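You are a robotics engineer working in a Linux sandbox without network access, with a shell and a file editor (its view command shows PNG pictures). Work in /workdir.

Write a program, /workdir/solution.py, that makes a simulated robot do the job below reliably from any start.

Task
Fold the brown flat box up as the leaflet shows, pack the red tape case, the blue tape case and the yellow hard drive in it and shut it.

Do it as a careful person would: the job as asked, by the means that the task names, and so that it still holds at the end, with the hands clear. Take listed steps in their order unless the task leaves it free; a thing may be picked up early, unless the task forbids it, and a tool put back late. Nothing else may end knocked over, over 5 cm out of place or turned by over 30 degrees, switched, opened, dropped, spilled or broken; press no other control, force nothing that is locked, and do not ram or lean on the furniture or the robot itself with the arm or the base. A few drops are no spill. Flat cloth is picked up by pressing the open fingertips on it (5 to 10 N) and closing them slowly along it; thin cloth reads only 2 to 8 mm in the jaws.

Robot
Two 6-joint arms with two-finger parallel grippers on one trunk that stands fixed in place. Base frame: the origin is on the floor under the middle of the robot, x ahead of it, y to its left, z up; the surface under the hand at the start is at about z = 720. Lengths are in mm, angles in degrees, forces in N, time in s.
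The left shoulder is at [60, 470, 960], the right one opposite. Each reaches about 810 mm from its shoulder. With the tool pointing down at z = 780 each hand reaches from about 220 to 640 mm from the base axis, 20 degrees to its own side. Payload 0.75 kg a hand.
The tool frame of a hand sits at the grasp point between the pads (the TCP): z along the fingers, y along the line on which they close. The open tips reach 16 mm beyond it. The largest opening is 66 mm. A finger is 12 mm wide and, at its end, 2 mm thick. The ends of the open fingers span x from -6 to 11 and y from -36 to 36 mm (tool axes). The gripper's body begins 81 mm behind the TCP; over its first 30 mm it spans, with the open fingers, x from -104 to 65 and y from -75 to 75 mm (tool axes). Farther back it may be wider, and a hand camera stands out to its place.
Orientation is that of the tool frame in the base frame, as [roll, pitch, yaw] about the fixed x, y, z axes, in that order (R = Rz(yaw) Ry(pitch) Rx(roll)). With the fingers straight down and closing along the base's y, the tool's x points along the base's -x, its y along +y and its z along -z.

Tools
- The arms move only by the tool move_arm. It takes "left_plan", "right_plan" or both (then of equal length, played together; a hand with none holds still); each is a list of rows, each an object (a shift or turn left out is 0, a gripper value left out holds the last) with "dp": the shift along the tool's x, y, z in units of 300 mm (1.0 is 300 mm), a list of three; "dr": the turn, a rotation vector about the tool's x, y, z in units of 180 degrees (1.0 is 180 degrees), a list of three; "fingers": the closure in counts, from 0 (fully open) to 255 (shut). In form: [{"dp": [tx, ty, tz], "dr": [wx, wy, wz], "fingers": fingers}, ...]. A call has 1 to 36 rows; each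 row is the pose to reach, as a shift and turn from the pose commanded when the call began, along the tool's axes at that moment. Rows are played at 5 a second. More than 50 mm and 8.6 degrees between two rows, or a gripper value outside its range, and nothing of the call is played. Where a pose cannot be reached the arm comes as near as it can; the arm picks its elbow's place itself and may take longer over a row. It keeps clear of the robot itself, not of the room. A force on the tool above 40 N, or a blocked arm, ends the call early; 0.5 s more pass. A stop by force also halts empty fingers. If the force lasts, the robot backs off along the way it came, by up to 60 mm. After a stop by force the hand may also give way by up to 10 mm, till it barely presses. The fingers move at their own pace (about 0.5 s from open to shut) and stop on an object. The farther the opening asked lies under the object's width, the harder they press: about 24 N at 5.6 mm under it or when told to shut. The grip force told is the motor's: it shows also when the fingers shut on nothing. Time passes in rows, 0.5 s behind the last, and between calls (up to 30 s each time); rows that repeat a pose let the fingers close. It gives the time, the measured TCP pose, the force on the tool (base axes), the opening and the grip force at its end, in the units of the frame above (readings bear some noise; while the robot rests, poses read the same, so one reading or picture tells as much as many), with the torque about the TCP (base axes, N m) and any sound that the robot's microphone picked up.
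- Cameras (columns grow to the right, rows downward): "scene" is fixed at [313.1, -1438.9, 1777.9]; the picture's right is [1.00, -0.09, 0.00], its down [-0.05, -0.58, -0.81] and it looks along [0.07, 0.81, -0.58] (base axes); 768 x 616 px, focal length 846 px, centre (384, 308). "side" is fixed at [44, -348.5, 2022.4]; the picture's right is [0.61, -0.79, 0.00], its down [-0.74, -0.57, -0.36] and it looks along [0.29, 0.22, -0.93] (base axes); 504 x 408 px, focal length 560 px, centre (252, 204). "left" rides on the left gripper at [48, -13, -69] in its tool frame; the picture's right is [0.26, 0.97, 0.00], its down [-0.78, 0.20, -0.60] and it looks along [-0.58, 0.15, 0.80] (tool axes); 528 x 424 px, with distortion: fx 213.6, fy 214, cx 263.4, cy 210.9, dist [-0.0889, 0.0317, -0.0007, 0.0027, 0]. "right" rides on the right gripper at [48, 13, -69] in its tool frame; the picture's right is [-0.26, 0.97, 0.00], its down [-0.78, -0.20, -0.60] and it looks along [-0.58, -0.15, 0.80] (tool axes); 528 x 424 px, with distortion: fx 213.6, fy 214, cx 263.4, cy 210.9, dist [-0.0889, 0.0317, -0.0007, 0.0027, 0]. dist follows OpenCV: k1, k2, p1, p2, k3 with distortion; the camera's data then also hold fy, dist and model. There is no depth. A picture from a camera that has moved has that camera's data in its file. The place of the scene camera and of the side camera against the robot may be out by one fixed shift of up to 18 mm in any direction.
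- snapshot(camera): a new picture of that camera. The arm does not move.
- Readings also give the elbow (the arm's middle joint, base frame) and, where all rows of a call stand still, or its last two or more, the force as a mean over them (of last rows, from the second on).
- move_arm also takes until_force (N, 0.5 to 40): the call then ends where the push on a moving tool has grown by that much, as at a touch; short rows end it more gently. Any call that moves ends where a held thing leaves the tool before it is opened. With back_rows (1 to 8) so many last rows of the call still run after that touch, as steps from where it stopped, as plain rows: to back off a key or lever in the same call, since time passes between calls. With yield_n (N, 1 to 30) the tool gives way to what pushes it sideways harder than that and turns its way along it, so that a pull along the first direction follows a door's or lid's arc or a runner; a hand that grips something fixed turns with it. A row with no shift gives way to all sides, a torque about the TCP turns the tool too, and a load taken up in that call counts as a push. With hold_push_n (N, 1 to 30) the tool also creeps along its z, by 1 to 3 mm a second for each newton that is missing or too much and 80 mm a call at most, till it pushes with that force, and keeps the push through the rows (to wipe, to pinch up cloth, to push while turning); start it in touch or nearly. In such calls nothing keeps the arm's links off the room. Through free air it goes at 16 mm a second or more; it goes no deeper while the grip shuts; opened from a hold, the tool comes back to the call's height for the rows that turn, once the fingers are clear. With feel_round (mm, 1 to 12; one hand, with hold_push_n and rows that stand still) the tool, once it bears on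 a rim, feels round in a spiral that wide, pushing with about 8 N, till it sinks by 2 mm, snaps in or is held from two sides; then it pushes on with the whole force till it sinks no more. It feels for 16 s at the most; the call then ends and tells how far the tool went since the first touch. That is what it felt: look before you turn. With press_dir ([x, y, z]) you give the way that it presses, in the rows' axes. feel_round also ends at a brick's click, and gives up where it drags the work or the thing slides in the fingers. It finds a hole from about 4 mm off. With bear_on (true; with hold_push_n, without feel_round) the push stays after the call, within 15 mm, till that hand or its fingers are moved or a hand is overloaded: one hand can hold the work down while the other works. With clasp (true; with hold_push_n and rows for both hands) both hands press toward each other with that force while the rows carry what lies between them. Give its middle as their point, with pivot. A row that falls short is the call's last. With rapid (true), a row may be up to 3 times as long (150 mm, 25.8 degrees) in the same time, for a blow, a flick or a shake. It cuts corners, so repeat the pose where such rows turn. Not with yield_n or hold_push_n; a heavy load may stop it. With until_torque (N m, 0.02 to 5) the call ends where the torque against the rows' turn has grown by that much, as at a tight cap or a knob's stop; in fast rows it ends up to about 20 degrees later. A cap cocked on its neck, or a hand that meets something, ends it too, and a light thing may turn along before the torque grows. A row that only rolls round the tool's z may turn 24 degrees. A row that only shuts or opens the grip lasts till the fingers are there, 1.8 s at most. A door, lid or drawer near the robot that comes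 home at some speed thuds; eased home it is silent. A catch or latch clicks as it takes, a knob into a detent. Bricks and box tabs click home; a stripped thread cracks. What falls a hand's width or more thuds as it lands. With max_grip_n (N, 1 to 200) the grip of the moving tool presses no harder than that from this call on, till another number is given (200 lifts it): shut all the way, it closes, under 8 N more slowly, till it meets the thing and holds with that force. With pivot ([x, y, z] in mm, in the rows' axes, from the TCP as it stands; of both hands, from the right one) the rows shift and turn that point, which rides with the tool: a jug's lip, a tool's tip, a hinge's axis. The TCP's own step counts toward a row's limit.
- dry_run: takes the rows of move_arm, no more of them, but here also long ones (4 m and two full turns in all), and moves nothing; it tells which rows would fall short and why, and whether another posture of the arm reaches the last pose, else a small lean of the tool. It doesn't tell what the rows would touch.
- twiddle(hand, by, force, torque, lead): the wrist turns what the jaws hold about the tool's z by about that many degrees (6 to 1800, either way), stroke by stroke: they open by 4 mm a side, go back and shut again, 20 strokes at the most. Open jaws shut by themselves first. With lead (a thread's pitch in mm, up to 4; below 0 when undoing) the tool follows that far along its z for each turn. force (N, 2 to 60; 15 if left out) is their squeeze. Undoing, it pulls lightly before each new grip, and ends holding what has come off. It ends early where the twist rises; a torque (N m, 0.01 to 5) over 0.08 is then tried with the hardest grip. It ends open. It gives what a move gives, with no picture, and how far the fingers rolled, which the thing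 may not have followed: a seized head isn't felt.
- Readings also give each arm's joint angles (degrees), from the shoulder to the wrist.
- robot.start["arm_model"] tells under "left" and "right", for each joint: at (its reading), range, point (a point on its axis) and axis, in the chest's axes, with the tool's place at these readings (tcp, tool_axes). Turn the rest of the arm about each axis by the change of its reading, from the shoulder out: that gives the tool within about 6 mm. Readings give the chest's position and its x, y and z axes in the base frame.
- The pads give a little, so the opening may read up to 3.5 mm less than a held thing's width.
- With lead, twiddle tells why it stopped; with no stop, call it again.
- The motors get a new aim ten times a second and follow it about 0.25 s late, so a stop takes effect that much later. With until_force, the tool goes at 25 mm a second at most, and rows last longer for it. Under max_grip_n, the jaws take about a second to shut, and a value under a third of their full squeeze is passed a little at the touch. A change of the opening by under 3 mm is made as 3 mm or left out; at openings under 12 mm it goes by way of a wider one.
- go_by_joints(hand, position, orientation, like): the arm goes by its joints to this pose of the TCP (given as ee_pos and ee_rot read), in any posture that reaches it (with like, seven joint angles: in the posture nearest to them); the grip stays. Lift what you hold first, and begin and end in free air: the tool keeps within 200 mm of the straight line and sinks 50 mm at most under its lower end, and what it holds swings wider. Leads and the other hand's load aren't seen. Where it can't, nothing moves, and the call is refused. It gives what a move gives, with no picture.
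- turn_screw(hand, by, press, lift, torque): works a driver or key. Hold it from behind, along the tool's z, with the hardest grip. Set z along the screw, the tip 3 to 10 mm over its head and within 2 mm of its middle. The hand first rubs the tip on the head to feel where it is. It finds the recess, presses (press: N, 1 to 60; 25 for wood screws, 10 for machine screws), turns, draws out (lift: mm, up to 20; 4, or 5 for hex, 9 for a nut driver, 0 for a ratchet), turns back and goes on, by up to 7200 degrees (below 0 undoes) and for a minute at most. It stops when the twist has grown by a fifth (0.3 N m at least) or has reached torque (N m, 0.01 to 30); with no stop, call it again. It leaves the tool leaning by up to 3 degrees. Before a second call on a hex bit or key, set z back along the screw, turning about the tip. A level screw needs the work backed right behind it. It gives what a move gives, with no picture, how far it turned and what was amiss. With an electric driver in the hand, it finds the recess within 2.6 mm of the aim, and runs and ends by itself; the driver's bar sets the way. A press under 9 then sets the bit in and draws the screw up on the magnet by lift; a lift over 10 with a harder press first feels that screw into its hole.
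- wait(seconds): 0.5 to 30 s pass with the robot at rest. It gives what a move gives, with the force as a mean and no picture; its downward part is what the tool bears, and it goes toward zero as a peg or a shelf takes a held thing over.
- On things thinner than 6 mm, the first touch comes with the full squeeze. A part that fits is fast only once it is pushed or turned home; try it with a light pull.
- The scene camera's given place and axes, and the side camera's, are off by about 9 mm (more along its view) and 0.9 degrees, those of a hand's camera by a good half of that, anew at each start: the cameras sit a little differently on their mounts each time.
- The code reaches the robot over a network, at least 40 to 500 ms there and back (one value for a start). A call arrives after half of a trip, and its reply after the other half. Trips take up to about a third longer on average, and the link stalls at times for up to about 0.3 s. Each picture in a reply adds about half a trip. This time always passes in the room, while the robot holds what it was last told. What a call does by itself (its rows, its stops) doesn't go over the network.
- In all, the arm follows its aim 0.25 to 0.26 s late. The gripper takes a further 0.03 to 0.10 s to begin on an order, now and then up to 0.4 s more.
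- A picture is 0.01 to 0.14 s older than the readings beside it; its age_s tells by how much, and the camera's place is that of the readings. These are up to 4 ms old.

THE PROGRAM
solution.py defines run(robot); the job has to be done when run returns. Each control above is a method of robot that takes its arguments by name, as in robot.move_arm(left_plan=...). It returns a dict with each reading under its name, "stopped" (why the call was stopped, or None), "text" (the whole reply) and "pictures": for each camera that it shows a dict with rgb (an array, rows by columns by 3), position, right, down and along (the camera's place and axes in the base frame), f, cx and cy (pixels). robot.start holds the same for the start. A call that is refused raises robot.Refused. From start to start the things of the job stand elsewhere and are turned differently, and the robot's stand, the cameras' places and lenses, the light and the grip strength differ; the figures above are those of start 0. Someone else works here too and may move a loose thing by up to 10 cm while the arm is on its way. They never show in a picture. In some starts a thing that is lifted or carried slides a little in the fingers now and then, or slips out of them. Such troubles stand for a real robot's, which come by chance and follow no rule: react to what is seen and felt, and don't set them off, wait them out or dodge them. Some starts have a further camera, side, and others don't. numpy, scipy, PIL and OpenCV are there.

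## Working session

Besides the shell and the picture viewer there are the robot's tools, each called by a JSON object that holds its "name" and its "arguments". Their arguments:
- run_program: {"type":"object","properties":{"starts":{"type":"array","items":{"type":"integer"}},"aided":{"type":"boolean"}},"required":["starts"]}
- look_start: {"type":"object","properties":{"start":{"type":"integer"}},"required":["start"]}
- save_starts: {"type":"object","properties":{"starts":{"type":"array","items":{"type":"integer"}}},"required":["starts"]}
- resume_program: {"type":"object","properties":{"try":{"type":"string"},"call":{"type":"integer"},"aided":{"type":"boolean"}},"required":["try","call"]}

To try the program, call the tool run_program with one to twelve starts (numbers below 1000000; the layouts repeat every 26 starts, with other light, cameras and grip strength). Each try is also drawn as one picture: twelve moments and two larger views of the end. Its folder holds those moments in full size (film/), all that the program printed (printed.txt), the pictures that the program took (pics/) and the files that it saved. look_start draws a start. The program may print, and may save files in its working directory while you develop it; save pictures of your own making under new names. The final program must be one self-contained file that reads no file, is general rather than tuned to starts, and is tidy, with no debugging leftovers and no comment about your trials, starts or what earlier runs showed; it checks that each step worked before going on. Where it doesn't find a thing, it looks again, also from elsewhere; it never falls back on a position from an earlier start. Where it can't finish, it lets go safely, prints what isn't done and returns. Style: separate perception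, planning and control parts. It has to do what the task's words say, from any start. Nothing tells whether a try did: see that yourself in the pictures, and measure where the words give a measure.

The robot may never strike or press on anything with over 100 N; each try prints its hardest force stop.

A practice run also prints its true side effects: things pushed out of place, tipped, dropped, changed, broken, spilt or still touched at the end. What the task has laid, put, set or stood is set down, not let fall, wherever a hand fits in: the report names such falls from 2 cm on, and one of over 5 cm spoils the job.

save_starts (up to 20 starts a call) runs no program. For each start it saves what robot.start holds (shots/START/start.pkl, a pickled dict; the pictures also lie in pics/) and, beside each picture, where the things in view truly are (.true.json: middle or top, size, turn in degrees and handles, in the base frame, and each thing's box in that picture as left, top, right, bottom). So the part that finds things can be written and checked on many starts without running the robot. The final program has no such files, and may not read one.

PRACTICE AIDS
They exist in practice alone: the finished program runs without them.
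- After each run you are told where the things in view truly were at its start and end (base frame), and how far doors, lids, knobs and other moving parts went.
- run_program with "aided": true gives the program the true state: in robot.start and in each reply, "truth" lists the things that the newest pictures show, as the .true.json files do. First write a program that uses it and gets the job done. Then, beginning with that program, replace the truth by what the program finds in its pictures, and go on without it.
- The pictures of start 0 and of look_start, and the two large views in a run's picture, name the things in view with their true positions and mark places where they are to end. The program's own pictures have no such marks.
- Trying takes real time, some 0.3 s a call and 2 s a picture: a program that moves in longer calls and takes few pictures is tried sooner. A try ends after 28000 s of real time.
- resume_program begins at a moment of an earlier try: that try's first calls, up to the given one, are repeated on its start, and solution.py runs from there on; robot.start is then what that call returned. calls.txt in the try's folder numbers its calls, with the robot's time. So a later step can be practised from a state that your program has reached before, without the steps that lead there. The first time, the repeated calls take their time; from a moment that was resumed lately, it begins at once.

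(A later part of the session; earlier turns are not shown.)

```bash
cd /workdir; cat src/45_eyes.py src/70_hands.py src/90_run.py
```

```text
# ======================================================================================================
# Perception: calibration, and keeping the scene up to date
# ======================================================================================================

def camera_pose(picture):
    u, _, vt = np.linalg.svd(np.array([picture["right"], picture["down"], picture["along"]], float).T)
    return pose(picture["position"], u @ vt)


class Calibration:
    """The joints' offsets and the cameras' mounts, fitted to pictures of the flat blank together with its place."""

    def __init__(self, start):
        self.mounts = {name: (inv(read_pose(start, name)) if name in SIDES else np.eye(4)) @ camera_pose(picture)
                       for name, picture in start["pictures"].items()}
        self.rows = {key: row for row, key in enumerate([*self.mounts, *(side + " joints" for side in SIDES)])}
        self.spread = np.array([np.repeat([3.5, 0.35] if name in SIDES else [12, 0.7], 3) for name in self.mounts] + [[1.5] * 6] * 2)
        self.errors, self.sightings = np.zeros(self.spread.shape), []

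    def offset(self, side):
        return self.errors[self.rows[side + " joints"]]

    def camera(self, name, joints):
        mount = self.mounts[name] @ shift_of(self.errors[self.rows[name]])
        return tool_pose(name, joints[name] + self.offset(name)) @ mount if name in SIDES else mount

    def add(self, name, joints, seen, information):
        """Takes in a camera's pose in the blank's frame, as fitted to one picture."""
        covariance = np.linalg.inv(information + 1e-6 * np.eye(6)) + np.diag(np.repeat([0.5, 0.1] if name in SIDES else [0.3, 0.02], 3) ** 2)
        self.sightings.append((name, joints, seen, np.linalg.cholesky(np.linalg.inv(covariance)).T))

    def solve(self, box):
        """Gives the pose of the blank, from a guess."""
        def misfits(x):
            self.errors = x[3:].reshape(-1, 6)
            return np.concatenate([(self.errors / self.spread).ravel()] + [
                weight @ numbers_of(inv(lying(x[:3]) @ seen) @ self.camera(name, joints)) for name, joints, seen, weight in self.sightings])

        x = least_squares(misfits, np.concatenate([place_of(box), self.errors.ravel()]), loss="soft_l1", f_scale=2.0).x
        self.errors = x[3:].reshape(-1, 6)
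        return lying(x[:3])


class Shot(NamedTuple):
    """A picture, with the read joint angles and openings of both arms."""
    name: str
    picture: dict
    joints: dict
    gaps: dict


class Eyes:
    """Takes pictures and writes what they show into the scene."""

    def __init__(self, rig, scene, start):
        self.rig, self.scene, self.calibration = rig, scene, Calibration(start)
        self.survey = [self.shot(name, picture) for name, picture in start["pictures"].items()]
        self.fixed = [name for name in start["pictures"] if name not in SIDES]
        self.greys = {name: [] for name in start["pictures"]}
        for shot in self.survey:
            self.learn_grey(shot)

    def shot(self, name, picture=None):
        picture, arms = picture or self.rig.picture(name), self.rig.arms
        return Shot(name, picture, {side: arms[side].q for side in SIDES}, {side: arms[side].gap for side in SIDES})

    def view(self, shot):
        grey = np.median(self.greys[shot.name] or [np.zeros(2)], 0)
        view = View(shot.name, shot.picture, self.calibration.camera(shot.name, shot.joints), grey)
        solids = [block.corners for block in (STAND, self.scene.bystanders.get("leaflet", STAND))]
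        for side in SIDES:
            solids += arm_solids(side, shot.joints[side] + self.calibration.offset(side), shot.gaps[side])[:2 if side == shot.name else None]
        view.hide(solids, 9 if shot.name in SIDES else 4)
        return view

    def views_of(self, point):
        """New views from the fixed cameras, and from the hands' cameras that face a point."""
        joints = {side: arm.q for side, arm in self.rig.arms.items()}
        def faces(side):
            local = apply(inv(self.calibration.camera(side, joints)), point)
            return np.linalg.norm(local) < min(1.9 * local[2], 480) and local[1] < 0.5 * local[2]
        return [self.view(self.shot(name)) for name in [*filter(faces, SIDES), *self.fixed]]

    # ---- the first look round

    def add_shots(self, names):
        self.survey += [self.shot(name) for name in names]
        return self.survey[-len(names):]

    def begin_survey(self):
        """Forgets the pictures so far, and starts again from new ones."""
        self.survey, self.calibration.sightings = [], []
        self.add_shots([*self.fixed, *SIDES])

    def learn_grey(self, shot):
        """Notes the tint that a camera gives the table, which is the least warm of the large things on it."""
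        view = self.view(shot)
        pixels = view.project(grid(range(230, 700, 10), range(-500, 350, 10), [TABLE]))
        pixels = pixels[view.sample(view.known * view.lit, pixels) > 0.95].astype(int)
        if len(pixels) > 200:
            tints = view.tint[pixels[:, 1], pixels[:, 0]] + np.median(self.greys[shot.name] or [np.zeros(2)], 0)
            self.greys[shot.name].append(np.median(tints[np.argsort(tints.sum(1))][len(tints) // 20:len(tints) * 2 // 5], 0))

    def find_blank(self):
        """Searches the whole table for the flat blank, and then for the leaflet. Tells whether the blank is there."""
        views, shape, x = [self.view(shot) for shot in self.survey], BoxShape(), BoxShape.numbers(Scene())
        x[:3] = 450, -100, 180
        x[:3], total = search(shape.probes(x, views, 16), x[:3], (220, 400, 180), (20, 20, 9))
        self.scene.box = lying(search(shape.probes(x, views, 10), x[:3], (20, 20, 9), (5, 5, 1.5))[0])
        self.find_leaflet()
        return total > 40

    def find_leaflet(self):
        self.scene.bystanders.pop("leaflet", None)
        if leaflet := find_leaflet([self.view(shot) for shot in self.survey], place_of(self.scene.box)):
            self.scene.bystanders["leaflet"] = leaflet

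    def sight_blank(self, shot):
        """The pose of a picture's camera in the blank's frame, and the fit that gave it."""
        view, shape = self.view(shot), BoxShape()
        x, _ = find_box(shape, [view], BoxShape.numbers(self.scene), (54, 54, 8))
        view.slack = np.repeat([30, 5] if shot.name in SIDES else [20, 1], 3)
        found = fit(shape, [view], x, np.full(len(x), 1e-3), (16, 10, 6, 3, 2))
        return inv(lying(x[:3])) @ found.cameras[0], found

    def calibrate(self, shot):
        """Improves the calibration by a picture of the flat blank. Tells whether the picture showed it."""
        seen, found = self.sight_blank(shot)
        if found.found < max(50, 0.55 * found.sought):
            return False
        self.calibration.add(shot.name, shot.joints, seen, found.information[-6:, -6:])
        self.scene.box = self.calibration.solve(self.scene.box)
        for side, arm in self.rig.arms.items():
            arm.offset = self.calibration.offset(side)
        self.learn_grey(shot)
        return True

    def calibrated(self):
        return all(sum(name == side for name, *_ in self.calibration.sightings) >= 4 for side in SIDES)

    def blank_stayed(self, before, after):
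        """Whether the blank lies in the same place in two sets of pictures from the fixed cameras."""
        for pair in zip(before, after):
            views, x = [self.view(shot) for shot in pair], BoxShape.numbers(self.scene)
            (first, score), (second, _) = (find_box(BoxShape(), [view], x, (110, 110, 24)) for view in views)
            if score > 15 and np.linalg.norm(first[:3] - second[:3]) > 7:
                return False
        return True

    def map_table(self):
        """Places the leaflet, the items and the other things from all the pictures of the look round."""
        self.find_leaflet()
        views = [self.view(shot) for shot in self.survey]
        self.scene.bystanders["clutter"] = find_clutter(views, self.scene.panel_blocks(PANELS))
        for name in ITEM_SIZES:
            self.place_item(name, views)

    # ---- the box

    def check_box(self, views):
        raise NotImplementedError

    def study_box(self, views, touched):
        raise NotImplementedError

    # ---- the items

    def place_item(self, name, views):
        """Finds an item near where it was, or else anywhere on the table. Tells whether the views show it."""
        scene, shape = self.scene, ItemShape(name, BoxShape.poses(BoxShape.numbers(self.scene)))
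        areas = [(place_of(scene.items[name])[:2], (40, 40))] if name in scene.items else []
        for middle, spans in areas + [((470, -40), (280, 500))]:
            place, _ = search(shape.probes(views, 7), [*middle, 0], (*spans, 75), (10, 10, 25))
            place, _ = search(shape.probes(views, 3), place, (12, 12, 20), (3, 3, 4))
            found = fit(shape, views, np.array([*place, TABLE + 7, 0, 0]), np.array([10, 10, 8, 8, 3, 3]), (9, 5, 3, 2))
            colour = max(view.sample(view.colours[shape.colour], view.project(apply(shape.poses(found.x)[0], shape.top))).mean() for view in views)
            if found.found > max(25, 0.55 * found.sought) and colour > 0.15:
                scene.items[name] = shape.poses(found.x)[0]
                within = (np.abs(apply(inv(scene.box), scene.items[name][:3, 3])[:2]) < [100, 75]).all()
                scene.packed[:] = [other for other in scene.packed if other != name] + [name] * bool(within)
                return True
        return False


class Hands:
    """The moves that all steps share: going to the work, landing, holding the box down and sliding it."""

    def __init__(self, rig, eyes, scene):
        self.rig, self.eyes, self.scene = rig, eyes, scene
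        self.arms = rig.arms
        self.hold = None        # the plan of the hand that holds the box down

    def on_box(self, keys):
        return [key.moved(self.scene.box) for key in keys]

    def travel(self, side, q, item=None):
        arm = self.arms[side]
        if np.abs(q - arm.aim - arm.offset).max() > 1.5:
            for stop in route(side, arm.joints, q, arm.gap, self.scene, self.arms[OTHER[side]].shape, item):
                self.rig.jump(side, stop)

    def park(self, side):
        self.travel(side, joints_for(side, PARK[side]))

    def clear_of(self, choice):
        """Parks the other hand if it is idle and in the way of a plan."""
        other = OTHER[choice.plan.side]
        if not (self.hold and self.hold.side == other) and choice.shape.distance_to_arm(self.arms[other].shape) < 55:
            self.park(other)

    def go_to(self, choice, item=None):
        """Takes a hand to where its plan hovers."""
        self.clear_of(choice)
        self.travel(choice.plan.side, choice.joints[0], item)

    def land(self, side, key, press=0.0, within=1.5):
        """Comes down on a key from where the hand hovers."""
        if abs(key.gap - self.arms[side].wanted_gap) > 6:
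            self.rig.grip(side, key.gap, rows=2)
        self.rig.follow(side, [key.above(HOVER), key.above(8)], step=20, max_grip_n=200)
        self.rig.settle(side, within)
        self.rig.follow(side, [key.above(4), key] + [key.pressing(press)] * (press > 0), step=4)

    def rise(self, side, gap=None, height=HOVER):
        key = self.arms[side].key.above(0)
        free = key._replace(gap=key.gap if gap is None else gap)
        self.rig.follow(side, [key, key.above(3), free.above(6), free.above(12), free.above(height)], step=20, max_grip_n=200)

    def let_go(self):
        if self.hold:
            side, self.hold = self.hold.side, None
            self.rise(side, height=HOVER + 15)

    def recover(self):
        """After a mishap: frees the hands and looks again."""
        self.come_free()
        self.inspect()

    def retire(self):
        """Frees the hands and takes them away from the work."""
        for move in (self.come_free, lambda: self.park("left"), lambda: self.park("right")):
            try:
                move()
            except Mishap as mishap:
                print(f"clearing the hands: {mishap}")

    def come_free(self):
        """Opens the hands that are low, and lifts them."""
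        self.hold = None
        for side, arm in self.arms.items():
            height = TABLE + 90 - apply(arm.pose, TIP)[2]
            if height > 0:
                arm.give_up()
                self.rise(side, min(arm.gap + 14, OPEN) if arm.gap > 2 else 0.0, max(height, 15))

    def spares_hold(self, choice):
        return not self.hold or (choice.plan.side != self.hold.side and choice.shape.distance_to_arm(self.arms[self.hold.side].shape) > 25)

    def look_round(self, target, creases, read):
        """Looks at a point of the box's frame, from one place after another, until the views can be read."""
        views, been = [], []
        for _ in range(4):
            shunned = np.vstack([*been, self.arms[self.hold.side].shape.hand if self.hold else np.zeros((0, 3))])
            plans = self.with_travel(view_plans(self.scene, target, creases, shunned))
            choice = next(filter(self.spares_hold, Options(plans, self.scene).ranked(self.scene)), None)
            if choice:
                self.go_to(choice)
                if self.arms[choice.plan.side].gap < OPEN - 12:
                    self.rig.grip(choice.plan.side, OPEN, rows=1)
                been.append(apply(self.scene.box, choice.plan.style))
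            views += self.eyes.views_of(apply(self.scene.box, target))
            if read(views):
                return True
            if not choice or len(been) > 1:
                self.let_go()
        return False

    def inspect(self, *touched):
        """Measures the box's place and its creases, above all those that were just worked on."""
        if not self.look_round(middle_of(self.scene, touched), touched, lambda views: self.eyes.study_box(views, touched)):
            print("the pictures leave doubt about the box")

    def find_item(self, name):
        """Measures where an item lies; if it is not where it was, looks all over the table."""
        scene = self.scene
        last = [apply(inv(scene.box), scene.items[name][:3, 3])] if name in scene.items else []
        for target in last + [[0, y, 0] for y in (-300, -100, 150)]:
            if self.look_round(np.array(target), (), lambda views: self.eyes.place_item(name, views)):
                return
        raise Stuck(f"the {name} is not to be seen")

    def with_travel(self, plans):
        """The same plans, dearer by the way that each hand has to go."""
        def way(plan):
            distance, angle = apart(self.arms[plan.side].pose, self.scene.box @ plan.keys[0].pose)
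            return min(distance / 150 + angle / 30, 3.0)
        return [plan._replace(cost=plan.cost + way(plan)) for plan in plans]

    def pick(self, step):
        """Picks the plans of a step, keeping the present hold if it will do. None if there are none."""
        step = step._replace(work=self.with_travel(step.plans(self.scene)))
        keeping = any(plan is self.hold for plan in step.hold)
        return keeping and Chooser(step._replace(hold=[self.hold]), self.scene).pick(self.scene, 3) or Chooser(step, self.scene).pick(self.scene)

    def prepare(self, step, *later):
        """Makes room for a step, and if it can for later ones too; sets the holding hand and brings the working
        one over its work. Gives that hand's plan."""
        moves = 0
        for _ in range(7):
            pick = self.pick(step)
            if (not pick or pick.room < 2 and not moves) and (later and self.make_room([step, *later]) or self.make_room([step])):
                moves += 1
                continue
            if not pick:
                raise Mishap("no hand can get at the work")
            planned = self.scene.pose_of(step.item)
            if not (pick.hold and pick.hold.plan is self.hold):
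                self.let_go()
                if pick.hold and not self.take_hold(pick.hold, planned):
                    continue
            if self.arrive(pick.work, planned, step.item):
                return pick.work.plan
            self.let_go()
        raise Mishap("things do not stay where they are seen")

    def arrive(self, choice, planned, item=None):
        """Takes a hand over its work and looks. Tells whether the box, or the item, is still where it was."""
        self.go_to(choice, item)
        views = self.eyes.views_of(apply(self.arms[choice.plan.side].pose, TIP + [0, 0, HOVER]))
        if item and not self.eyes.place_item(item, views):
            self.find_item(item)
            return False
        if not item and not self.eyes.check_box(views):
            self.inspect()
            return False
        distance, angle = apart(planned, self.scene.pose_of(item))
        return distance < 14 and angle < (8 if item else 4)

    def take_hold(self, choice, planned):
        if not self.arrive(choice, planned):
            return False
        self.land(choice.plan.side, self.on_box(choice.plan.keys)[-1], press=HOLD, within=4)
        self.hold = choice.plan
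        return True

    def make_room(self, steps):
        """Slides the box to the nearest place that leaves these steps enough room. Tells whether there is one."""
        grips = list(wall_grip_plans(self.scene))
        found = better_place(self.scene, steps, self.with_travel(grips or FLOOR_HANDLES), turning=bool(grips))
        if found:
            way, choice = found
            self.let_go()
            if self.arrive(choice, self.scene.box):
                self.slide_box(choice.plan.side, choice.plan.keys[1], way, press=0 if grips else HOLD)
        return bool(found)

    def slide_box(self, side, key, way, press):
        self.land(side, key.moved(self.scene.box), press=press, within=3)
        if not press:
            self.rig.grip(side, 0)
        self.rig.follow(side, [key.pressing(press).moved(lying(place)) for place in way], step=16, turn=4, fingers=False)
        self.scene.move_box(lying(way[-1]))
        self.rig.grip(side, key.gap, rows=2)
        self.rise(side)
        self.inspect()


FLOOR_HANDLES = [plan for plan in hold_plans([(0, 0), (60, 0)]) if plan.cost < 3.5]


class Worker:
    """What the parts of the job share."""

    def __init__(self, hands):
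        self.hands, self.rig, self.eyes, self.scene = hands, hands.rig, hands.eyes, hands.scene
        self.angles = hands.scene.angles

    def until(self, done, attempt, what, tries):
        """Repeats an attempt until the pictures show that it is done."""
        for _ in range(tries):
            if done():
                return
            try:
                attempt()
            except Mishap as mishap:
                print(f"{what}: {mishap}")
                self.hands.recover()
        if not done():
            raise Stuck(f"could not {what}")


class Surveyor(Worker):
    """The first look round: it calibrates arms and cameras on the flat blank, and finds the other things."""

    def survey(self):
        self.mapped = False
        self.until(lambda: self.mapped, self.attempt, "make out the flat box", 3)
        for name in ITEM_SIZES:
            if name not in self.scene.items:
                self.hands.find_item(name)

    def attempt(self):
        hands, eyes = self.hands, self.eyes
        found = eyes.find_blank()
        for shot in eyes.survey * found:
            eyes.calibrate(shot)
        hands.park("right")
        if not found:
            hands.park("left")
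            return eyes.begin_survey()
        before = eyes.add_shots(eyes.fixed)
        for side in SIDES:
            for choice in survey_choices(self.scene, side, 7):
                hands.travel(side, choice.joints[0])
                eyes.calibrate(*eyes.add_shots([side]))
            hands.park(side)
        after = eyes.add_shots(eyes.fixed)
        if not eyes.blank_stayed(before, after) or not eyes.calibrated():
            return eyes.begin_survey()
        for shot in after:
            eyes.calibrate(shot)
        eyes.map_table()
        self.mapped = True
def job(hands):
    """The steps of the job, in their order."""
    folder = Folder(hands)
    return {"look round": Surveyor(hands).survey, "fold the sides up": folder.fold_sides,
            "turn the ears in": folder.fold_ears, "lock the front wall": folder.close_front,
            "bend the lid's flaps": folder.crease_lid_flaps, "square the back ears": folder.square_back_ears,
            "raise the back wall": folder.raise_lid, "pack the box": Packer(hands).pack, "shut the box": folder.shut}


def run(robot):
    rig, scene = Rig(robot), Scene()
    hands = Hands(rig, Eyes(rig, scene, robot.start), scene)
    steps = job(hands)
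    try:
        for what, step in list(steps.items()):
            step()
            del steps[what]
        print("The box is folded, packed and shut.")
    except (Stuck, Mishap) as trouble:
        print(f"Stopped: {trouble}. Not done: {', '.join(steps)}.")
    hands.retire()
```

```bash
cd /workdir; cat src/55_choice.py src/60_control.py
```

```text
# ======================================================================================================
# Planning: choosing among motions, finding a place for the box, routes through the air
# ======================================================================================================

COMFORT = 15.0      # more room than this is no better
AMPLE = 12.0        # and for more than this the box is not moved any farther
PARK = {side: pose([300, -400 * MIRROR[side], 1000], DOWN) for side in SIDES}


def joint_ways(side, poses):
    """The joint angles along each of some rows of tool poses. The wrist keeps its posture along a row."""
    ways = solve_joints(side, poses)
    ways = np.where(np.abs(ways[:, :1, 3:4]) > 100, flipped(ways), ways)
    return ways[:, :1] + np.cumsum(wrap(np.diff(ways, axis=1, prepend=ways[:, :1])), 1)


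def joint_room(ways):
    """For each way, the margin to the joints' ends, to a stretched elbow and to a straight wrist."""
    ends = np.minimum(ways - JOINT_RANGE[:, 0], JOINT_RANGE[:, 1] - ways).min((1, 2))
    swing = np.abs(np.diff(ways[..., 3], axis=1)).max(1, initial=0)
    rooms = np.min([2 * (ends - 4.5), ways[..., 2].min(1) - 30, np.abs(ways[..., 4]).min(1) - 11, 95 - swing], 0)
    return np.nan_to_num(rooms, nan=-50.0)


def air_room(shape, scene, item=None):
    """The margin of an arm to the robot's stand and to the things beside the box, but for an item that it takes."""
    points, fingers = np.vstack(shape), len(shape.fingers)
    radii = LINK_RADIUS * (np.arange(len(points)) >= fingers + len(shape.palm))
    rooms = [(block.distance(points) - radii)[fingers if item and name == "clutter" else 0:].min() - 6
             for name, block in scene.obstacles().items() if name != item]
    return min([(STAND.distance(points) - radii).min() - 15, *rooms])


class Choice(NamedTuple):
    """A plan with the box in a certain place."""
    plan: Plan
    room: float         # the least margin to any limit
    joints: np.ndarray
    shape: ArmShape

    @property
    def score(self):
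        return min(self.room, COMFORT) - self.plan.cost


class Options:
    """Plans to choose from. What does not depend on the box's place is worked out once."""

    def __init__(self, plans, scene):
        self.plans, self.panels = list(plans), replace(scene, box=np.eye(4)).panel_blocks
        longest = max(len(plan.keys) for plan in self.plans)
        self.poses = np.array([[key.pose for key in (plan.keys + plan.keys[-1:] * longest)[:longest]] for plan in self.plans])
        self.sides, self.costs = (np.array(column) for column in zip(*((plan.side, plan.cost) for plan in self.plans)))
        self.skin = functools.cache(self.skin)

    def skin(self, index):
        """The fingers and the palm along a plan, in the box's frame, and their margin to the table and the panels."""
        plan = self.plans[index]
        fingers, palm = hand_skin(plan.side, self.poses[index, :len(plan.keys)], [key.gap for key in plan.keys])
        gaps = [block.distance(np.vstack([fingers, palm])).min() for block in self.panels(plan.avoid)]
        return fingers, palm, min(4 * (palm[:, 2].min() - 3.5), 3 * (min(gaps, default=99) - 6))

    def ranked(self, scene, needed=0.0, item=None):
        """The choices that leave at least the needed room, the best first."""
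        ways = np.zeros((*self.poses.shape[:2], 6))
        for side in set(self.sides):
            ways[self.sides == side] = joint_ways(side, scene.box @ self.poses[self.sides == side])
        rooms = joint_room(ways)
        queue = sorted((self.costs[index] - min(rooms[index], COMFORT), index, None) for index in np.flatnonzero(rooms >= needed))
        while queue:
            _, index, choice = heapq.heappop(queue)
            if choice:
                yield choice
            elif self.skin(index)[2] >= needed:
                (fingers, palm, room), plan = self.skin(index), self.plans[index]
                way = ways[index, :len(plan.keys)]
                shape = ArmShape(apply(scene.box, fingers), apply(scene.box, palm), link_points(plan.side, way))
                choice = Choice(plan, min(room, rooms[index], air_room(shape, scene, item)), way, shape)
                if choice.room >= needed:
                    heapq.heappush(queue, (-choice.score, index, choice))


class Step(NamedTuple):
    """The plans for the working hand and, if one is needed, for the hand that holds the box meanwhile.

    For taking an item, 'work' is a function that makes the plans from the scene.
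    """
    work: object
    hold: list = ()
    item: str = None

    def plans(self, scene):
        return self.work(scene) if callable(self.work) else self.work


class Pick(NamedTuple):
    work: Choice
    hold: Choice        # None in a step for one hand
    room: float


class Chooser:
    """Picks the plans for a step, wherever the box may be put."""

    def __init__(self, step, scene):
        self.step, self.works, self.hand_gaps = step, Options(step.plans(scene), scene), {}
        self.holds = {side: Options(plans, scene) for side in SIDES if (plans := [plan for plan in step.hold if plan.side == side])}

    def pick(self, scene, needed=0.0):
        """The best work and hold that leave at least the needed room; None if there are none."""
        works = Options(self.step.plans(scene), scene) if callable(self.step.work) else self.works
        holds, best, best_score = {side: options.ranked(scene, needed) for side, options in self.holds.items()}, None, -np.inf
        for work in itertools.islice(works.ranked(scene, needed, self.step.item), 10):
            other = OTHER[work.plan.side]
            if not holds:
                return Pick(work, None, work.room)
            if work.score <= best_score:
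                break
            holds[other], these = itertools.tee(holds.get(other, ()))
            for hold in these:
                if hold.score - work.plan.cost <= best_score:
                    break
                cost, room = work.plan.cost + hold.plan.cost, min(work.room, hold.room, COMFORT, self.hand_gap(work, hold) - 22)
                if room >= max(needed, best_score + cost):
                    room = min(room, work.shape.links_distance(hold.shape) - 18)
                if room >= needed and room - cost > best_score:
                    best, best_score = Pick(work, hold, room), room - cost
        return best

    def hand_gap(self, work, hold):
        pair = id(work.plan), id(hold.plan)
        if pair not in self.hand_gaps:
            self.hand_gaps[pair] = least_distance(work.shape.hand, hold.shape.hand)
        return self.hand_gaps[pair]


def box_room(scene, places):
    """The margins of the box, were it at these places, to the table's edge and to the things round it."""
    poses = panel_poses(scene.angles)
    rim = np.vstack([apply(poses[name], np.column_stack([points, np.zeros(len(points))]))
                     for name, panel in PANELS.items()
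                     for points in [np.linspace(panel.outline, np.roll(panel.outline, -1, 0), 5)[1:].reshape(-1, 2)]])
    points = np.array([apply(lying(place), np.vstack([[0, 200, 0], rim])) for place in places])
    supported = np.minimum(points[:, 0, 0] - TABLE_EDGE, places[:, 0] - TABLE_EDGE - 85)
    return np.min([supported] + [block.distance(points).min(1) for block in (STAND, *scene.obstacles().values())], 0)


def ways_for_box(scene, turning):
    """The ways along which the box can be slid, each a list of places, with its cost; the cheapest comes first."""
    here, pitch = place_of(scene.box), np.array([15.0, 15.0, 8.0])
    cells = grid(range(-16, 15), range(-12, 24), range(-9, 10) if turning else [0])
    places = here + cells * pitch
    wanted = (places[:, 0] < 530) & (places[:, 0] > 270) & (np.abs(wrap(places[:, 2] - 180)) < 48)
    room = box_room(scene, np.vstack([here, places[wanted]]))
    free = set(map(tuple, cells[wanted][room[1:] > min(room[0] - 2, 11)]))
    steps = [(step, np.linalg.norm(step * pitch * [1, 1, 2]) / 30) for step in grid(*[(-1, 0, 1)] * 3)]
    queue = [(0.0, [(0.0, 0.0, 0.0)])]
    free.discard(queue[0][1][0])
    while queue:
        cost, way = heapq.heappop(queue)
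        if cost:
            yield [here + np.multiply(cell, pitch) for cell in way[1:]], cost
        for step, length in steps:
            if (cell := tuple(way[-1] + step)) in free:
                free.remove(cell)
                heapq.heappush(queue, (cost + length, way + [cell]))


def route(side, start, goal, gap, scene, other, item=None):
    """Joint angles to pass on the way from start to goal, keeping clear of all things; the last is the goal."""
    panels = scene.panel_blocks(PANELS)

    def room_at(way):
        shape = ArmShape.at(side, way, gap)
        return min(air_room(shape, scene, item), shape.distance_to_arm(other) - 15, shape.hand[:, 2].min() - TABLE - 12,
                   min(block.distance(shape.hand).min() for block in panels) - 8)

    def room_along(way):
        legs = [np.linspace(a, b, int(np.abs((b - a) / [3, 3, 3, 8, 8, 12]).max()) + 3)[1:-1]
                for a, b in zip([start] + way, way)]
        return room_at([*np.vstack(legs), *way[:-1]])

    def lifted(q, height):
        over = joints_for(side, raised(tool_pose(side, q), height), q)
        return q - [0, height / 8, 0, 0, 0, 0] if over is None or joint_room(over[None, None]) < -5 else over

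    ways = [[goal]]
    for height in (60, 140):
        ways += [[lifted(start, height), goal], [lifted(goal, height), goal],
                 [lifted(start, height), lifted(goal, height), goal]]
    ways.append([lifted(start, 100), joints_for(side, PARK[side]), lifted(goal, 100), goal])
    enough, rated = min(room_at([start, goal]), 10.0) - 3, []
    for way in ways:
        rated.append((room_along(way), way))
        if rated[-1][0] >= enough:
            return way
    room, way = max(rated, key=lambda pair: pair[0])
    if room < min(enough, -5):
        raise Mishap(f"no free way for the {side} hand")
    return way


def better_place(scene, steps, handles, turning):
    """The way to a place with more room for these steps, and the choice of a hand that can slide the box there."""
    choosers, held = [Chooser(step, scene) for step in steps], [choice.plan for choice in Options(handles, scene).ranked(scene)]

    def room_at(place, needed):
        there, least = replace(scene, box=lying(place)), AMPLE
        for chooser in choosers:
            if not (pick := chooser.pick(there, needed)):
                return None
            least = min(least, pick.room)
        return least

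    def handle_for(way):
        moves = [inv(scene.box) @ lying(place) for place in way[::-3][::-1]]
        def carried(plan):
            keys = plan.keys + [plan.keys[-1].moved(move) for move in moves] + [plan.keys[0].moved(moves[-1])]
            return plan._replace(keys=keys, avoid=())
        return next(Options(map(carried, held[:40]), scene).ranked(scene), None)

    here = room_at(place_of(scene.box), 0.0)
    best, (best_score, farthest) = None, (-np.inf, np.inf) if here is None else (here + 2, 4.0)
    for way, cost in ways_for_box(scene, turning) if held else ():
        if AMPLE - cost <= best_score or cost > farthest:
            break
        room = room_at(way[-1], max(best_score + cost, 0.5))
        if room is not None and (handle := handle_for(way)):
            best, best_score, farthest = (way, handle), room - cost, min(farthest, cost + 2.5)
    return best


def middle_of(scene, names):
    """The middle of some panels, in the box's frame."""
    return apply(inv(scene.box), np.mean([block.pose[:3, 3] for block in scene.panel_blocks(names or ["floor"])], 0))


def view_plans(scene, target, creases, shunned):
    """Looks at a point of the box. The cheap ones show how some creases are bent, and keep away from some points."""
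    poses = panel_poses(scene.angles)
    for plan in look_plans(target):
        sight, cost = np.linspace(plan.style, target, 12)[:-2], plan.cost
        for name in creases:
            across = np.cross(plan.style - target, poses[name][:3, :3] @ [*PANELS[name].axis, 0])
            cost += 5 * max(0.9 - abs(unit(across) @ poses[name][:3, 2]), 0) / len(creases)
        if len(shunned):
            cost += max(60 - cdist(sight, apply(inv(scene.box), shunned)).min(), 0) / 5
        yield plan._replace(cost=cost)


def survey_choices(scene, side, count):
    """Looks at the flat blank in postures that differ as much as they can, so that each joint's offset shows."""
    plans = [plan for y in (-30, 90) for plan in look_plans([0, y, 0], (280, 220)) if plan.side == side]
    choices = [choice for choice in Options(plans, scene).ranked(scene, 18) if abs(choice.joints[0, 3]) < 85]
    postures = np.array([choice.joints[0] * [2, 2, 2, 1.5, 1.5, 1] for choice in choices]).reshape(-1, 6)
    taken = [0][:len(choices)]
    while len(taken) < min(count, len(choices)):
        taken.append(cdist(postures, postures[taken]).min(1).argmax())
    return sorted((choices[index] for index in taken), key=lambda choice: choice.joints[0, 5])
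# ======================================================================================================
# Control
# ======================================================================================================

STIFFNESS = np.array([5.5, 3.4, 3.9, 1.6, 2.0, 1.0])    # N m for a degree


def droop(side, q, load=np.zeros(6)):
    """How far each joint rests beyond its command, and how far friction holds it back, in degrees.

    Pressing down takes weight off the shoulder, and friction with it.
    """
    reach = np.linalg.norm((chain(side, q)[1] - SHOULDER[side])[:2])
    relief = np.clip(1 - load[1] / 7.5, 0.5, 1)
    return (np.array([0, 0.175 + 0.0026 * reach, 0.41, 0, 0, 0]),
            np.array([0.18, (0.025 + 0.0026 * reach) * relief, 0.46, 0.26, 0.33, 0.25]))


def read_pose(reply, side):
    R = Rotation.from_euler("xyz", reply[side + "_ee_rot"], degrees=True).as_matrix()
    return pose(reply[side + "_ee_pos"], R)


def read_joints(reply, side):
    """The six joint angles, refined by the tool's pose, which is read more finely."""
    q = np.delete(np.array(reply[side + "_joint angles"], float), 2)
    fine = joints_for(side, read_pose(reply, side), q)
    return fine if fine is not None and np.abs(fine - q).max() < 0.6 else q


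class Row(NamedTuple):
    """What one hand is told for a fifth of a second."""
    command: np.ndarray
    gap: float

    def seen_from(self, start):
        step = inv(start) @ self.command
        return {"dp": list(step[:3, 3] / 300), "dr": list(rotvec(step[:3, :3]) / 180),
                "fingers": int(round(np.clip(255 * (1 - self.gap / OPEN), 0, 255)))}


def playable(rows, last):
    """The rows of one call, with long ones divided, and how many of the given rows are done before each."""
    plan, done = [], [0]
    for index, row in enumerate(rows):
        count = 1 + int(max(max(np.divide(apart(last[side], row[side].command), (48, 8.3))) for side in row))
        plan += [{side: Row(blend(last[side], command, i / count), gap) for side, (command, gap) in row.items()}
                 for i in range(1, count + 1)]
        done += [index] * (count - 1) + [index + 1]
        last = {side: row[side].command for side in row}
    return plan[:36], done


class Arm:
    """One arm's readings, and the commands that make its soft joints reach a key."""

    def __init__(self, side, start):
        self.side = side
        self.offset = np.zeros(6)       # true joint angles less read ones
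        self.read(start)
        self.wanted_gap = OPEN
        self.give_up()

    def read(self, reply):
        self.q = read_joints(reply, self.side)
        self.force = np.array(reply[self.side + "_contact_force"])
        self.gap = reply[self.side + "_finger_gap"]

    def give_up(self):
        """Takes the arm as it stands for the aim, as the robot does after a stop."""
        self.aim, self.command = self.q.copy(), tool_pose(self.side, self.q)
        self.sense, self.load, self.push, self.at = np.zeros(6), np.zeros(6), NO_PUSH, 0.0

    @property
    def joints(self):
        return self.q + self.offset

    @property
    def pose(self):
        return tool_pose(self.side, self.joints)

    @property
    def key(self):
        return Key(tool_pose(self.side, self.aim + self.offset), self.wanted_gap, self.push, self.at)

    @property
    def shape(self):
        return ArmShape.at(self.side, [self.joints], self.gap)

    @property
    def miss(self):
        """How far the fingertips stand from where they should."""
        return apply(self.pose, TIP) - apply(self.key.pose, TIP)

    def row_for(self, key, fingers):
        q = joints_for(self.side, key.pose, self.aim + self.offset)
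        if q is None or (q < JOINT_RANGE[:, 0] + 2).any() or (q > JOINT_RANGE[:, 1] - 2).any():
            raise Mishap(f"a pose is out of the {self.side} hand's reach")
        torque = jacobian(self.side, q, TIP + [0, key.at, 0]).T @ key.push * np.degrees(1e-3)
        self.push, self.at, self.wanted_gap = key.push, key.at, key.gap if fingers else self.wanted_gap
        return Row(tool_pose(self.side, self.command_for_joints(q, torque / STIFFNESS)), self.wanted_gap)

    def command_for_joints(self, q, load):
        q = q - self.offset
        self.sense = np.clip(self.sense + (q + load - self.aim - self.load) / 0.15, -1, 1)
        self.aim, self.load = q, load
        sag, friction = droop(self.side, q, load)
        return q + load - sag + friction * self.sense

    def corrected_command(self):
        """The command that takes out what is left of each joint's error."""
        error = np.where(np.abs(self.aim - self.q) < 0.08, 0.0, self.aim - self.q)
        sag, friction = droop(self.side, self.aim, self.load)
        onward = joints_for(self.side, self.command, self.q) + error
        back = self.aim + self.load - sag + 0.8 * friction * np.sign(error)
        command = np.where(error * self.sense < 0, back, onward)
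        self.sense = np.where(error != 0, np.sign(error), self.sense)
        return command


class Rig:
    """The robot's calls: keys in, rows out. A call that is stopped or refused raises Mishap."""

    def __init__(self, robot):
        self.robot = robot
        self.arms = {side: Arm(side, robot.start) for side in SIDES}
        self.heard = ""

    def call(self, name, **arguments):
        try:
            reply = getattr(self.robot, name)(**arguments)
        except self.robot.Refused as refusal:
            raise Mishap(f"{name} was refused: {refusal}") from None
        if "left_ee_pos" in reply:
            for arm in self.arms.values():
                arm.read(reply)
        self.heard += " ".join(line for line in reply["text"].lower().splitlines() if line.startswith("heard"))
        return reply

    def picture(self, camera):
        return self.call("snapshot", camera=camera)["pictures"][camera]

    def jump(self, side, q):
        """Goes by the joints, through free air."""
        arm = self.arms[side]
        command = arm.command_for_joints(q, np.zeros(6))
        T, arm.push = tool_pose(side, command), NO_PUSH
        try:
            reply = self.call("go_by_joints", hand=side, position=list(T[:3, 3]), like=list(np.insert(command, 2, 0)),
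                              orientation=list(Rotation.from_matrix(T[:3, :3]).as_euler("xyz", degrees=True)))
            if reply["stopped"]:
                raise Mishap(f"the {side} arm was stopped: {reply['stopped']}")
        except Mishap:
            arm.give_up()
            raise
        arm.command = T

    def follow(self, side, keys, **options):
        self.follow_both({side: keys}, **options)

    def follow_both(self, ways, step=12.0, turn=7.0, dwell=0, fingers=True, **options):
        """Moves the hands in time through their keys (in the base frame), by about 'step' mm and 'turn' degrees a row."""
        rows, arms = [], {side: copy.copy(self.arms[side]) for side in ways}
        for keys in zip(*ways.values()):
            legs = [(arm, arm.key, key) for arm, key in zip(arms.values(), keys)]
            size = max(max(*np.divide(apart(last.pose, key.pose), (step, turn)), np.linalg.norm(key.push - last.push) / 7)
                       for _, last, key in legs)
            count = int(np.ceil(max(size, 1) - 0.05))
            for t in np.arange(1, count + 1) / count:
                rows.append({arm.side: arm.row_for(last.toward(key, t), fingers) for arm, last, key in legs})
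        for side, arm in arms.items():
            vars(self.arms[side]).update(vars(arm))
        self.play(rows + rows[-1:] * dwell, **options)

    def grip(self, side, gap, force=200, rows=3):
        arm = self.arms[side]
        arm.wanted_gap = gap
        self.play([{side: Row(arm.command, gap)}] * rows, max_grip_n=force)

    def settle(self, side, within=1.5):
        arm = self.arms[side]
        for _ in range(3):
            if np.linalg.norm(arm.miss) > within:
                self.play([{side: Row(tool_pose(side, arm.corrected_command()), arm.wanted_gap)}])

    def play(self, rows, carrying=False, **options):
        """Plays rows, each a Row for every hand that moves. Card that slides out of the jaws is no reason to stop."""
        arms, slips = [self.arms[side] for side in rows[0]], 0
        while rows:
            plan, done = playable(rows, {arm.side: arm.command for arm in arms})
            plans = {arm.side + "_plan": [row[arm.side].seen_from(arm.command) for row in plan] for arm in arms}
            try:
                reply = self.call("move_arm", **plans, **options)
                stop = reply["stopped"] or "out of reach" * ("out of reach" in reply["text"])
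                if stop and (carrying or slips > 3 or "left the tool" not in stop):
                    raise Mishap(f"a move ended early: {stop}")
            except Mishap:
                for arm in arms:
                    arm.give_up()
                raise
            for arm in arms:
                arm.command = read_pose(reply, arm.side) if stop else plan[-1][arm.side].command
            stopped_in = re.search(r"row (\d+)", stop)
            rows = rows[done[int(stopped_in[1]) - 1 if stopped_in else len(plan)]:]
            slips += bool(stop)
```

```bash
cd /workdir; cat src/80_fold.py src/85_pack.py
```

```text
# ======================================================================================================
# The job
# ======================================================================================================

SQUEEZE, EDGE_PINCH = 8, 13
SETTING = 8.0       # seconds for which a crease is held bent, so that it springs back less


def spring_back(angle):
    """Where a crease comes to rest after it has been bent to this angle."""
    return max(0.62 * angle - 8, 0.0)


class Folder(Worker):
    """The folding steps of the leaflet."""

    # ---- sides, wings and the tuck flap

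    def fold_flap(self, name, goal, end):
        def attempt():
            plan = self.hands.prepare(Step(list(flap_plans(name, self.scene.bend(name), end))))
            self.roll_flap(plan.side, plan.style, name, end)
            self.hands.inspect(name)

        self.until(lambda: self.scene.bend(name) >= goal, attempt, f"fold the {name} up", 9)

    def fold_sides(self):
        for name in ("right side", "left side"):
            self.fold_flap(name, 85, 160)

    def crease_lid_flaps(self):
        """The wings and the tuck flap are bent while the lid lies flat, where a finger can hold it down."""
        for name in ("right wing", "left wing"):
            self.fold_flap(name, 87, 150)
        self.fold_flap("tuck", 45, 100)

    def roll_flap(self, side, jaws, name, end):
        arm, length, rest = self.rig.arms[side], flap_length(name), max(self.scene.bend(name), 0.0)
        start = flap_start(jaws, length, rest)
        self.hands.land(side, start.moved(self.scene.box), press=12 if rest <= FLAT else 14)
        try:
            roll = flap_roll(jaws, length, rest, start.gap - 5, end)
            if rest <= FLAT:
                self.lift_flat_flap(side, jaws, length, rest)
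            else:
                self.turn_raised_flap(side, roll)
            self.angles[name] = max(spring_back(max(roll)), rest)
        except Mishap as mishap:
            print(f"the {name}: {mishap}")
        arm.wanted_gap = arm.gap
        keys = flap_release(jaws, inv(self.scene.box) @ arm.pose, min(arm.gap, OPEN))
        self.rig.follow(side, self.hands.on_box(keys), max_grip_n=200)
        self.hands.rise(side)

    def lift_flat_flap(self, side, jaws, length, rest):
        arm = self.rig.arms[side]
        self.rig.grip(side, 0, force=EDGE_PINCH, rows=1)
        if arm.gap < length - 14:
            raise Mishap("the finger missed the edge")
        keys = self.hands.on_box(flap_roll(jaws, length, rest, arm.gap, 180).values())
        out = (self.scene.box @ jaws.crease)[:3, 0]
        shift = pose(out * ((apply(arm.pose, TIP) - apply(keys[0].pose, TIP)) @ out))
        self.scene.box, keys = shift @ self.scene.box, [key.moved(shift) for key in keys]
        self.rig.follow(side, keys[:4], turn=5, fingers=False)
        self.rig.follow(side, keys[4:], turn=5, fingers=False, max_grip_n=SQUEEZE)

    def turn_raised_flap(self, side, roll):
        tight = lambda low, high, by: self.hands.on_box([key._replace(gap=key.gap - by) for angle, key in roll.items()
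                                                         if low <= angle < high])
        self.rig.follow(side, tight(0, 113, 5), turn=5, max_grip_n=SQUEEZE)
        if max(roll) >= 113:
            self.rig.follow(side, tight(113, 180, 2.5), max_grip_n=200)
            self.rig.call("wait", seconds=SETTING)

    # ---- the ears

    def ear_step(self, name):
        return Step(list(ear_plans(name, self.angles[name])), HOLDS)

    def fold_ears(self):
        def attempt():
            plan = self.hands.prepare(*(self.ear_step(ear) for ear in ears[ears.index(name):]))
            way = lambda *span: self.hands.on_box(ear_way(name, plan.style, np.linspace(*span)))
            keys = way(self.angles[name] - 8, EAR_END, 14)
            self.rig.grip(plan.side, EAR_GAP, rows=1)
            self.rig.follow(plan.side, [keys[0].above(HOVER + 10), keys[0].above(15)], step=20)
            self.rig.follow(plan.side, keys, dwell=10)
            back = way(EAR_END, 62, 5)
            self.rig.follow(plan.side, back + [back[-1].above(HOVER + 10)], step=20)
            self.angles[name] = 78.0
            self.hands.inspect(name)

        ears = sorted(EARS, key=lambda name: "front" in name)
        for name in ears:
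            self.until(lambda: self.angles[name] >= 62, attempt, f"turn the {name} in", 4)
        self.hands.let_go()

    # ---- the front

    def front_locked(self):
        return self.angles["front"] > 80 and self.scene.bend("top") > 165

    def close_front(self):
        def attempt():
            self.fold_flap("top", 56, 122)
            self.until(lambda: self.angles["front"] >= 16, self.lift_front, "lift the front wall", 3)
            rest = self.angles["front"]
            self.roll_front(self.hands.prepare(Step(list(front_plans(rest)), REAR_HOLDS)).style, rest)
            self.hands.inspect("front", "top", "inner")

        self.until(self.front_locked, attempt, "lock the front wall", 5)

    def lift_front(self):
        top = self.scene.bend("top")
        jaws = self.hands.prepare(Step(list(front_lift_plans(top)), REAR_HOLDS), Step(list(front_plans(28)), REAR_HOLDS)).style
        keys = self.hands.on_box(front_lift(jaws, top))
        self.rig.grip("left", keys[0].gap, rows=1)
        self.rig.follow("left", [backed_off(keys[0], 60), keys[0]], step=15)
        self.rig.grip("left", 0)
        self.rig.follow("left", keys[1:] + keys[-1:] * 5 + [keys[4], backed_off(keys[3], 0)], step=8, fingers=False)
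        self.rig.grip("left", 34, rows=2)
        self.rig.follow("left", [backed_off(keys[3], 50)], step=20, fingers=False)
        self.angles["front"] = 28.0
        self.hands.inspect("front", "top")

    def roll_front(self, jaws, rest):
        hands, rig, side = self.hands, self.rig, "left"
        keys, squeeze = hands.on_box(front_raise(jaws, rest) + front_roll(jaws)), Squeeze.of(jaws)
        rig.grip(side, OPEN, rows=1)
        rig.follow(side, keys[:2], step=20)
        rig.settle(side, 2.0)
        rig.follow(side, keys[2:], step=8)
        rig.follow(side, hands.on_box(squeeze.down), step=4, dwell=2)
        rig.follow(side, hands.on_box(squeeze.shut), step=3, dwell=3)
        for _ in range(4):
            if rig.arms[side].gap > 13:
                rig.follow(side, hands.on_box(squeeze.rock), step=4, dwell=2)
        rig.follow(side, hands.on_box(squeeze.seat), step=4, dwell=2)
        rig.grip(side, 0, force=12)
        self.angles.update(front=90.0, top=85.0, inner=95.0)
        rig.follow(side, [rig.arms[side].key.above(2)])
        rig.grip(side, 30, rows=2)
        hands.rise(side, 30)

    # ---- the back wall and the lid

    def square_back_ears(self):
        def attempt():
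            plan = self.hands.prepare(Step(list(ear_squaring_plans(name, self.angles[name])), HOLDS))
            way = lambda *span: self.hands.on_box(ear_squaring(name, plan.style, np.linspace(*span)))
            end = next(ends)
            keys = way(self.angles[name] - 16, end, 10)
            self.hands.land(plan.side, keys[0], within=2)
            self.rig.follow(plan.side, keys[1:])
            self.rig.settle(plan.side, 2)
            back = way(end, 76, 6)
            self.rig.follow(plan.side, back + [back[-1].above(HOVER)], step=20)
            self.angles[name] = 92.0
            self.hands.inspect(name)

        for name in ("right back ear", "left back ear"):
            ends = iter(SQUARE_END + np.array([0, 5, 8]))
            self.until(lambda: self.angles[name] >= 85, attempt, f"square the {name}", 3)

    def raise_lid(self):
        def attempt():
            rest = self.angles["back"]
            plan = self.hands.prepare(Step(list(lid_lift_plans(rest)), HOLDS))
            side, end = plan.side, plan.style[3]
            way = lambda *span: self.hands.on_box(lid_lift(plan.style, np.linspace(*span)))
            first = way(rest, rest, 1)[0]._replace(push=NO_PUSH)
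            self.rig.grip(side, first.gap, rows=1)
            self.rig.follow(side, [backed_off(first, HOVER), first], step=20)
            self.rig.grip(side, 0, force=16)
            self.rig.follow(side, way(rest, end, 12)[1:], step=20, fingers=False, dwell=10)
            back = [key._replace(push=NO_PUSH) for key in way(end, spring_back(end), 5)]
            self.rig.follow(side, back, step=20, fingers=False)
            self.rig.grip(side, first.gap, rows=2)
            self.rig.follow(side, [backed_off(back[-1], 45)], step=20)
            self.angles["back"] = spring_back(end)
            self.hands.inspect("back", "lid")

        self.until(lambda: self.angles["back"] > 25, attempt, "raise the back wall", 3)
        self.hands.let_go()

    def lid_turn(self):
        return self.angles["back"] + self.angles["lid"]

    def shut(self):
        attempt = lambda: self.press_lid() if self.lid_turn() > AJAR + 4 else self.lower_lid()
        self.until(lambda: self.lid_turn() > 176, attempt, "shut the lid", 5)

    def lower_lid(self):
        hands, rig, rest, right = self.hands, self.rig, self.lid_turn(), self.rig.arms["right"]
        jaws = hands.prepare(Step(list(lid_sweep_plans(rest)), list(stop_plans(self.angles["tuck"])))).style
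        way = lambda *span: hands.on_box(lid_sweep(jaws, np.linspace(*span)))
        keys, plan, stop = way(rest - 22, 142, 16), hands.hold, rig.arms["left"].key.above(0)
        rig.grip("right", 0, rows=1)
        rig.follow("right", [backed_off(keys[0], 110), keys[0].above(0), *keys[1:]], step=15)
        hands.hold = None
        rig.follow("left", [stop, stop.above(4), backed_off(stop.above(4), 70)], step=20)
        aim = AJAR - 6
        for _ in range(4):
            rig.follow("right", way(aim, aim, 1), step=4)
            turn = turn_under(jaws, inv(self.scene.box) @ right.pose, right.gap)
            if AJAR - 7 < turn < AJAR + 2:
                break
            aim += AJAR - 3 - turn
        self.angles.update(back=90.0, lid=turn - 90)
        print("turn", turn)
        self.eyes.study_box(self.eyes.views_of(apply(self.scene.box, middle_of(self.scene, ["tuck"]))), ("lid", "tuck"))
        self.tuck_in(plan.style, jaws)

    def tuck_in(self, jaws, sweeping):
        """The left hand bends the tuck flap in against the right one, and takes the lid down with it."""
        rig, rest, turn, box = self.rig, self.angles["tuck"], self.lid_turn(), self.scene.box
        left, right, across, extra = rig.arms["left"], rig.arms["right"], box[:3, 1], 0.0
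        backstop = right.key

        def push(*keys, **options):
            keys = [key.moved(pose(across * extra) @ box) for key in keys]
            stops = [backstop._replace(push=-across * (key.push @ across) - 3 * UP) for key in keys]
            rig.follow_both({"left": keys, "right": stops}, step=5, **options)

        clear = on_tuck(jaws, turn, rest - 30, 16).moved(box)
        rig.grip("left", clear.gap, rows=1)
        rig.follow("left", [backed_off(clear, 30), clear], step=20)
        rig.settle("left", 2.5)
        push(on_tuck(jaws, turn, rest, 16), on_tuck(jaws, turn, (rest + TUCK_IN) / 2, 16, (-9, -3)),
             on_tuck(jaws, AJAR, TUCK_IN, 0, (-11, -3)), dwell=2)
        for _ in range(3):
            short = (right.miss - left.miss) @ across - extra
            print("short", short)
            if short < 2.5:
                break
            extra += short
            push(on_tuck(jaws, AJAR, TUCK_IN, 0, (-11, -3)))
        for _ in range(3):
            push(on_tuck(jaws, TUCKED, TUCK_IN, 0, (-11, -6)))
            if left.miss[2] < 7:
                break
            extra += 4
            push(on_tuck(jaws, AJAR, TUCK_IN, 0, (-11, -3)))
        key, home = left.key.above(0), on_shut_lid(jaws).moved(box)
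        behind = self.hands.on_box(lid_sweep(sweeping, [TUCKED - 3]))[0]
        rig.follow_both({"left": [key.above(2), backed_off(key.above(2), 34)], "right": [backstop.above(0), behind]})
        rig.grip("left", 0)
        rig.follow("left", [home.above(42), home.above(24)], step=20)
        rig.follow("left", [home.above(12).pressing(6), home.pressing(12)], step=5)
        rig.call("wait", seconds=30)
        rig.follow("right", [right.key.above(0), backed_off(right.key, 45)])
        self.release_lid("left")

    def release_lid(self, side):
        self.hands.rise(side)
        self.angles.update(back=88.0, lid=91.0, tuck=88.0)
        self.hands.inspect("back", "lid", "tuck")

    def press_lid(self):
        plan = self.hands.prepare(Step(list(lid_press_plans())))
        key = self.hands.on_box(plan.keys)[-1]
        self.rig.grip(plan.side, 0, rows=1)
        self.rig.follow(plan.side, [key.above(HOVER + 25), key.above(35)], step=20)
        self.rig.follow(plan.side, [key.above(20).pressing(6), key.pressing(14)], step=5)
        self.rig.call("wait", seconds=20)
        self.release_lid(plan.side)


HOLDS = list(hold_plans([(0, 0), (0, -40), (0, 45), (45, 0), (-45, 0), (50, -35), (-50, -35)]))
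REAR_HOLDS = list(hold_plans([(0, 30), (0, 48), (40, 40), (-40, 40)], ["right"]))
class Packer(Worker):
    """Lays the three items side by side on the floor of the box."""

    def pack(self):
        *cases, drive = ITEM_SIZES
        for name, x in zip(cases, SLOTS):
            self.until(lambda: self.lies_in_box(name) and self.corners(name)[:, 0].dot([x] * 4) > 140 * abs(x),
                       lambda: self.bring(name, x), f"pack the {name}", 6)
        self.until(lambda: self.lies_in_box(drive), lambda: self.bring_between(drive, cases), f"pack the {drive}", 6)

    def corners(self, name):
        """The corners of an item's underside, in the box's frame."""
        length, width, _ = ITEM_SIZES[name]
        return apply(inv(self.scene.box) @ self.scene.items[name], grid((-0.5, 0.5), (-0.5, 0.5), [0]) * [length, width, 0])

    def lies_in_box(self, name):
        corners = self.corners(name)
        lengthwise = np.ptp(corners[:, 0]) < ITEM_SIZES[name][1] + 22
        return lengthwise and (np.abs(corners - [0, PACKED_Y, CARD]) < [95, 66, 5]).all()

    def lane(self, cases):
        """The middle and the width of the free strip between the tape cases."""
        high, low = self.corners(cases[0])[:, 0].min(), self.corners(cases[1])[:, 0].max()
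        return (high + low) / 2, high - low

    def bring_between(self, name, cases):
        if self.lane(cases)[1] < SPREAD + 2 and name not in self.scene.packed:
            self.spread()
        self.bring(name, self.lane(cases)[0])

    def spread(self):
        plan = self.hands.prepare(Step(list(spread_plans())))
        self.hands.land(plan.side, self.hands.on_box(plan.keys)[-1]._replace(gap=0.0))
        for gap in (30, 44, SPREAD):
            self.rig.grip(plan.side, gap, rows=2)
        self.hands.rise(plan.side, 44)
        for name in list(self.scene.packed):
            self.hands.find_item(name)

    def bring(self, name, x):
        hands, rig, scene, width = self.hands, self.rig, self.scene, ITEM_SIZES[name][1]
        goal = lying([x, PACKED_Y, 90], CARD)
        plan = hands.prepare(Step(lambda there: list(carry_plans(there, name, goal)), item=name))
        side, (grip, turn), arm = plan.side, plan.style, rig.arms[plan.side]
        turn += wrap(place_of(scene.box @ goal)[2] - place_of(scene.items[name])[2] - turn, 180)
        way = [Key(T @ grip, 0.0) for T in carrying_way(scene.items[name], scene.box @ goal, turn)]
        hands.land(side, way[0]._replace(gap=OPEN))
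        rig.grip(side, 0, rows=4)
        self.check_hold(arm, name)
        rig.follow(side, way[1:-1], step=14, fingers=False, carrying=True)
        self.check_hold(arm, name)
        self.eyes.check_box(self.eyes.views_of(scene.box[:3, 3]))
        end = scene.box @ goal @ pose(R=rz(180 * round((place_of(way[-1].pose @ inv(grip))[2] - place_of(scene.box @ goal)[2]) / 180)))
        key = Key(end @ grip, 0.0)
        rig.follow(side, [key.above(56), key.above(22)], fingers=False, carrying=True)
        rig.settle(side, 1.5)
        rig.follow(side, [key.above(6), key.pressing(2)], step=6, fingers=False, carrying=True)
        scene.items[name] = end
        rig.grip(side, width + 7)
        hands.rise(side, height=HOVER + 10)
        hands.find_item(name)

    @staticmethod
    def check_hold(arm, name):
        if abs(arm.gap - ITEM_SIZES[name][1] + 1.5) > 5:
            raise Mishap(f"the {name} is not in the hand")
```

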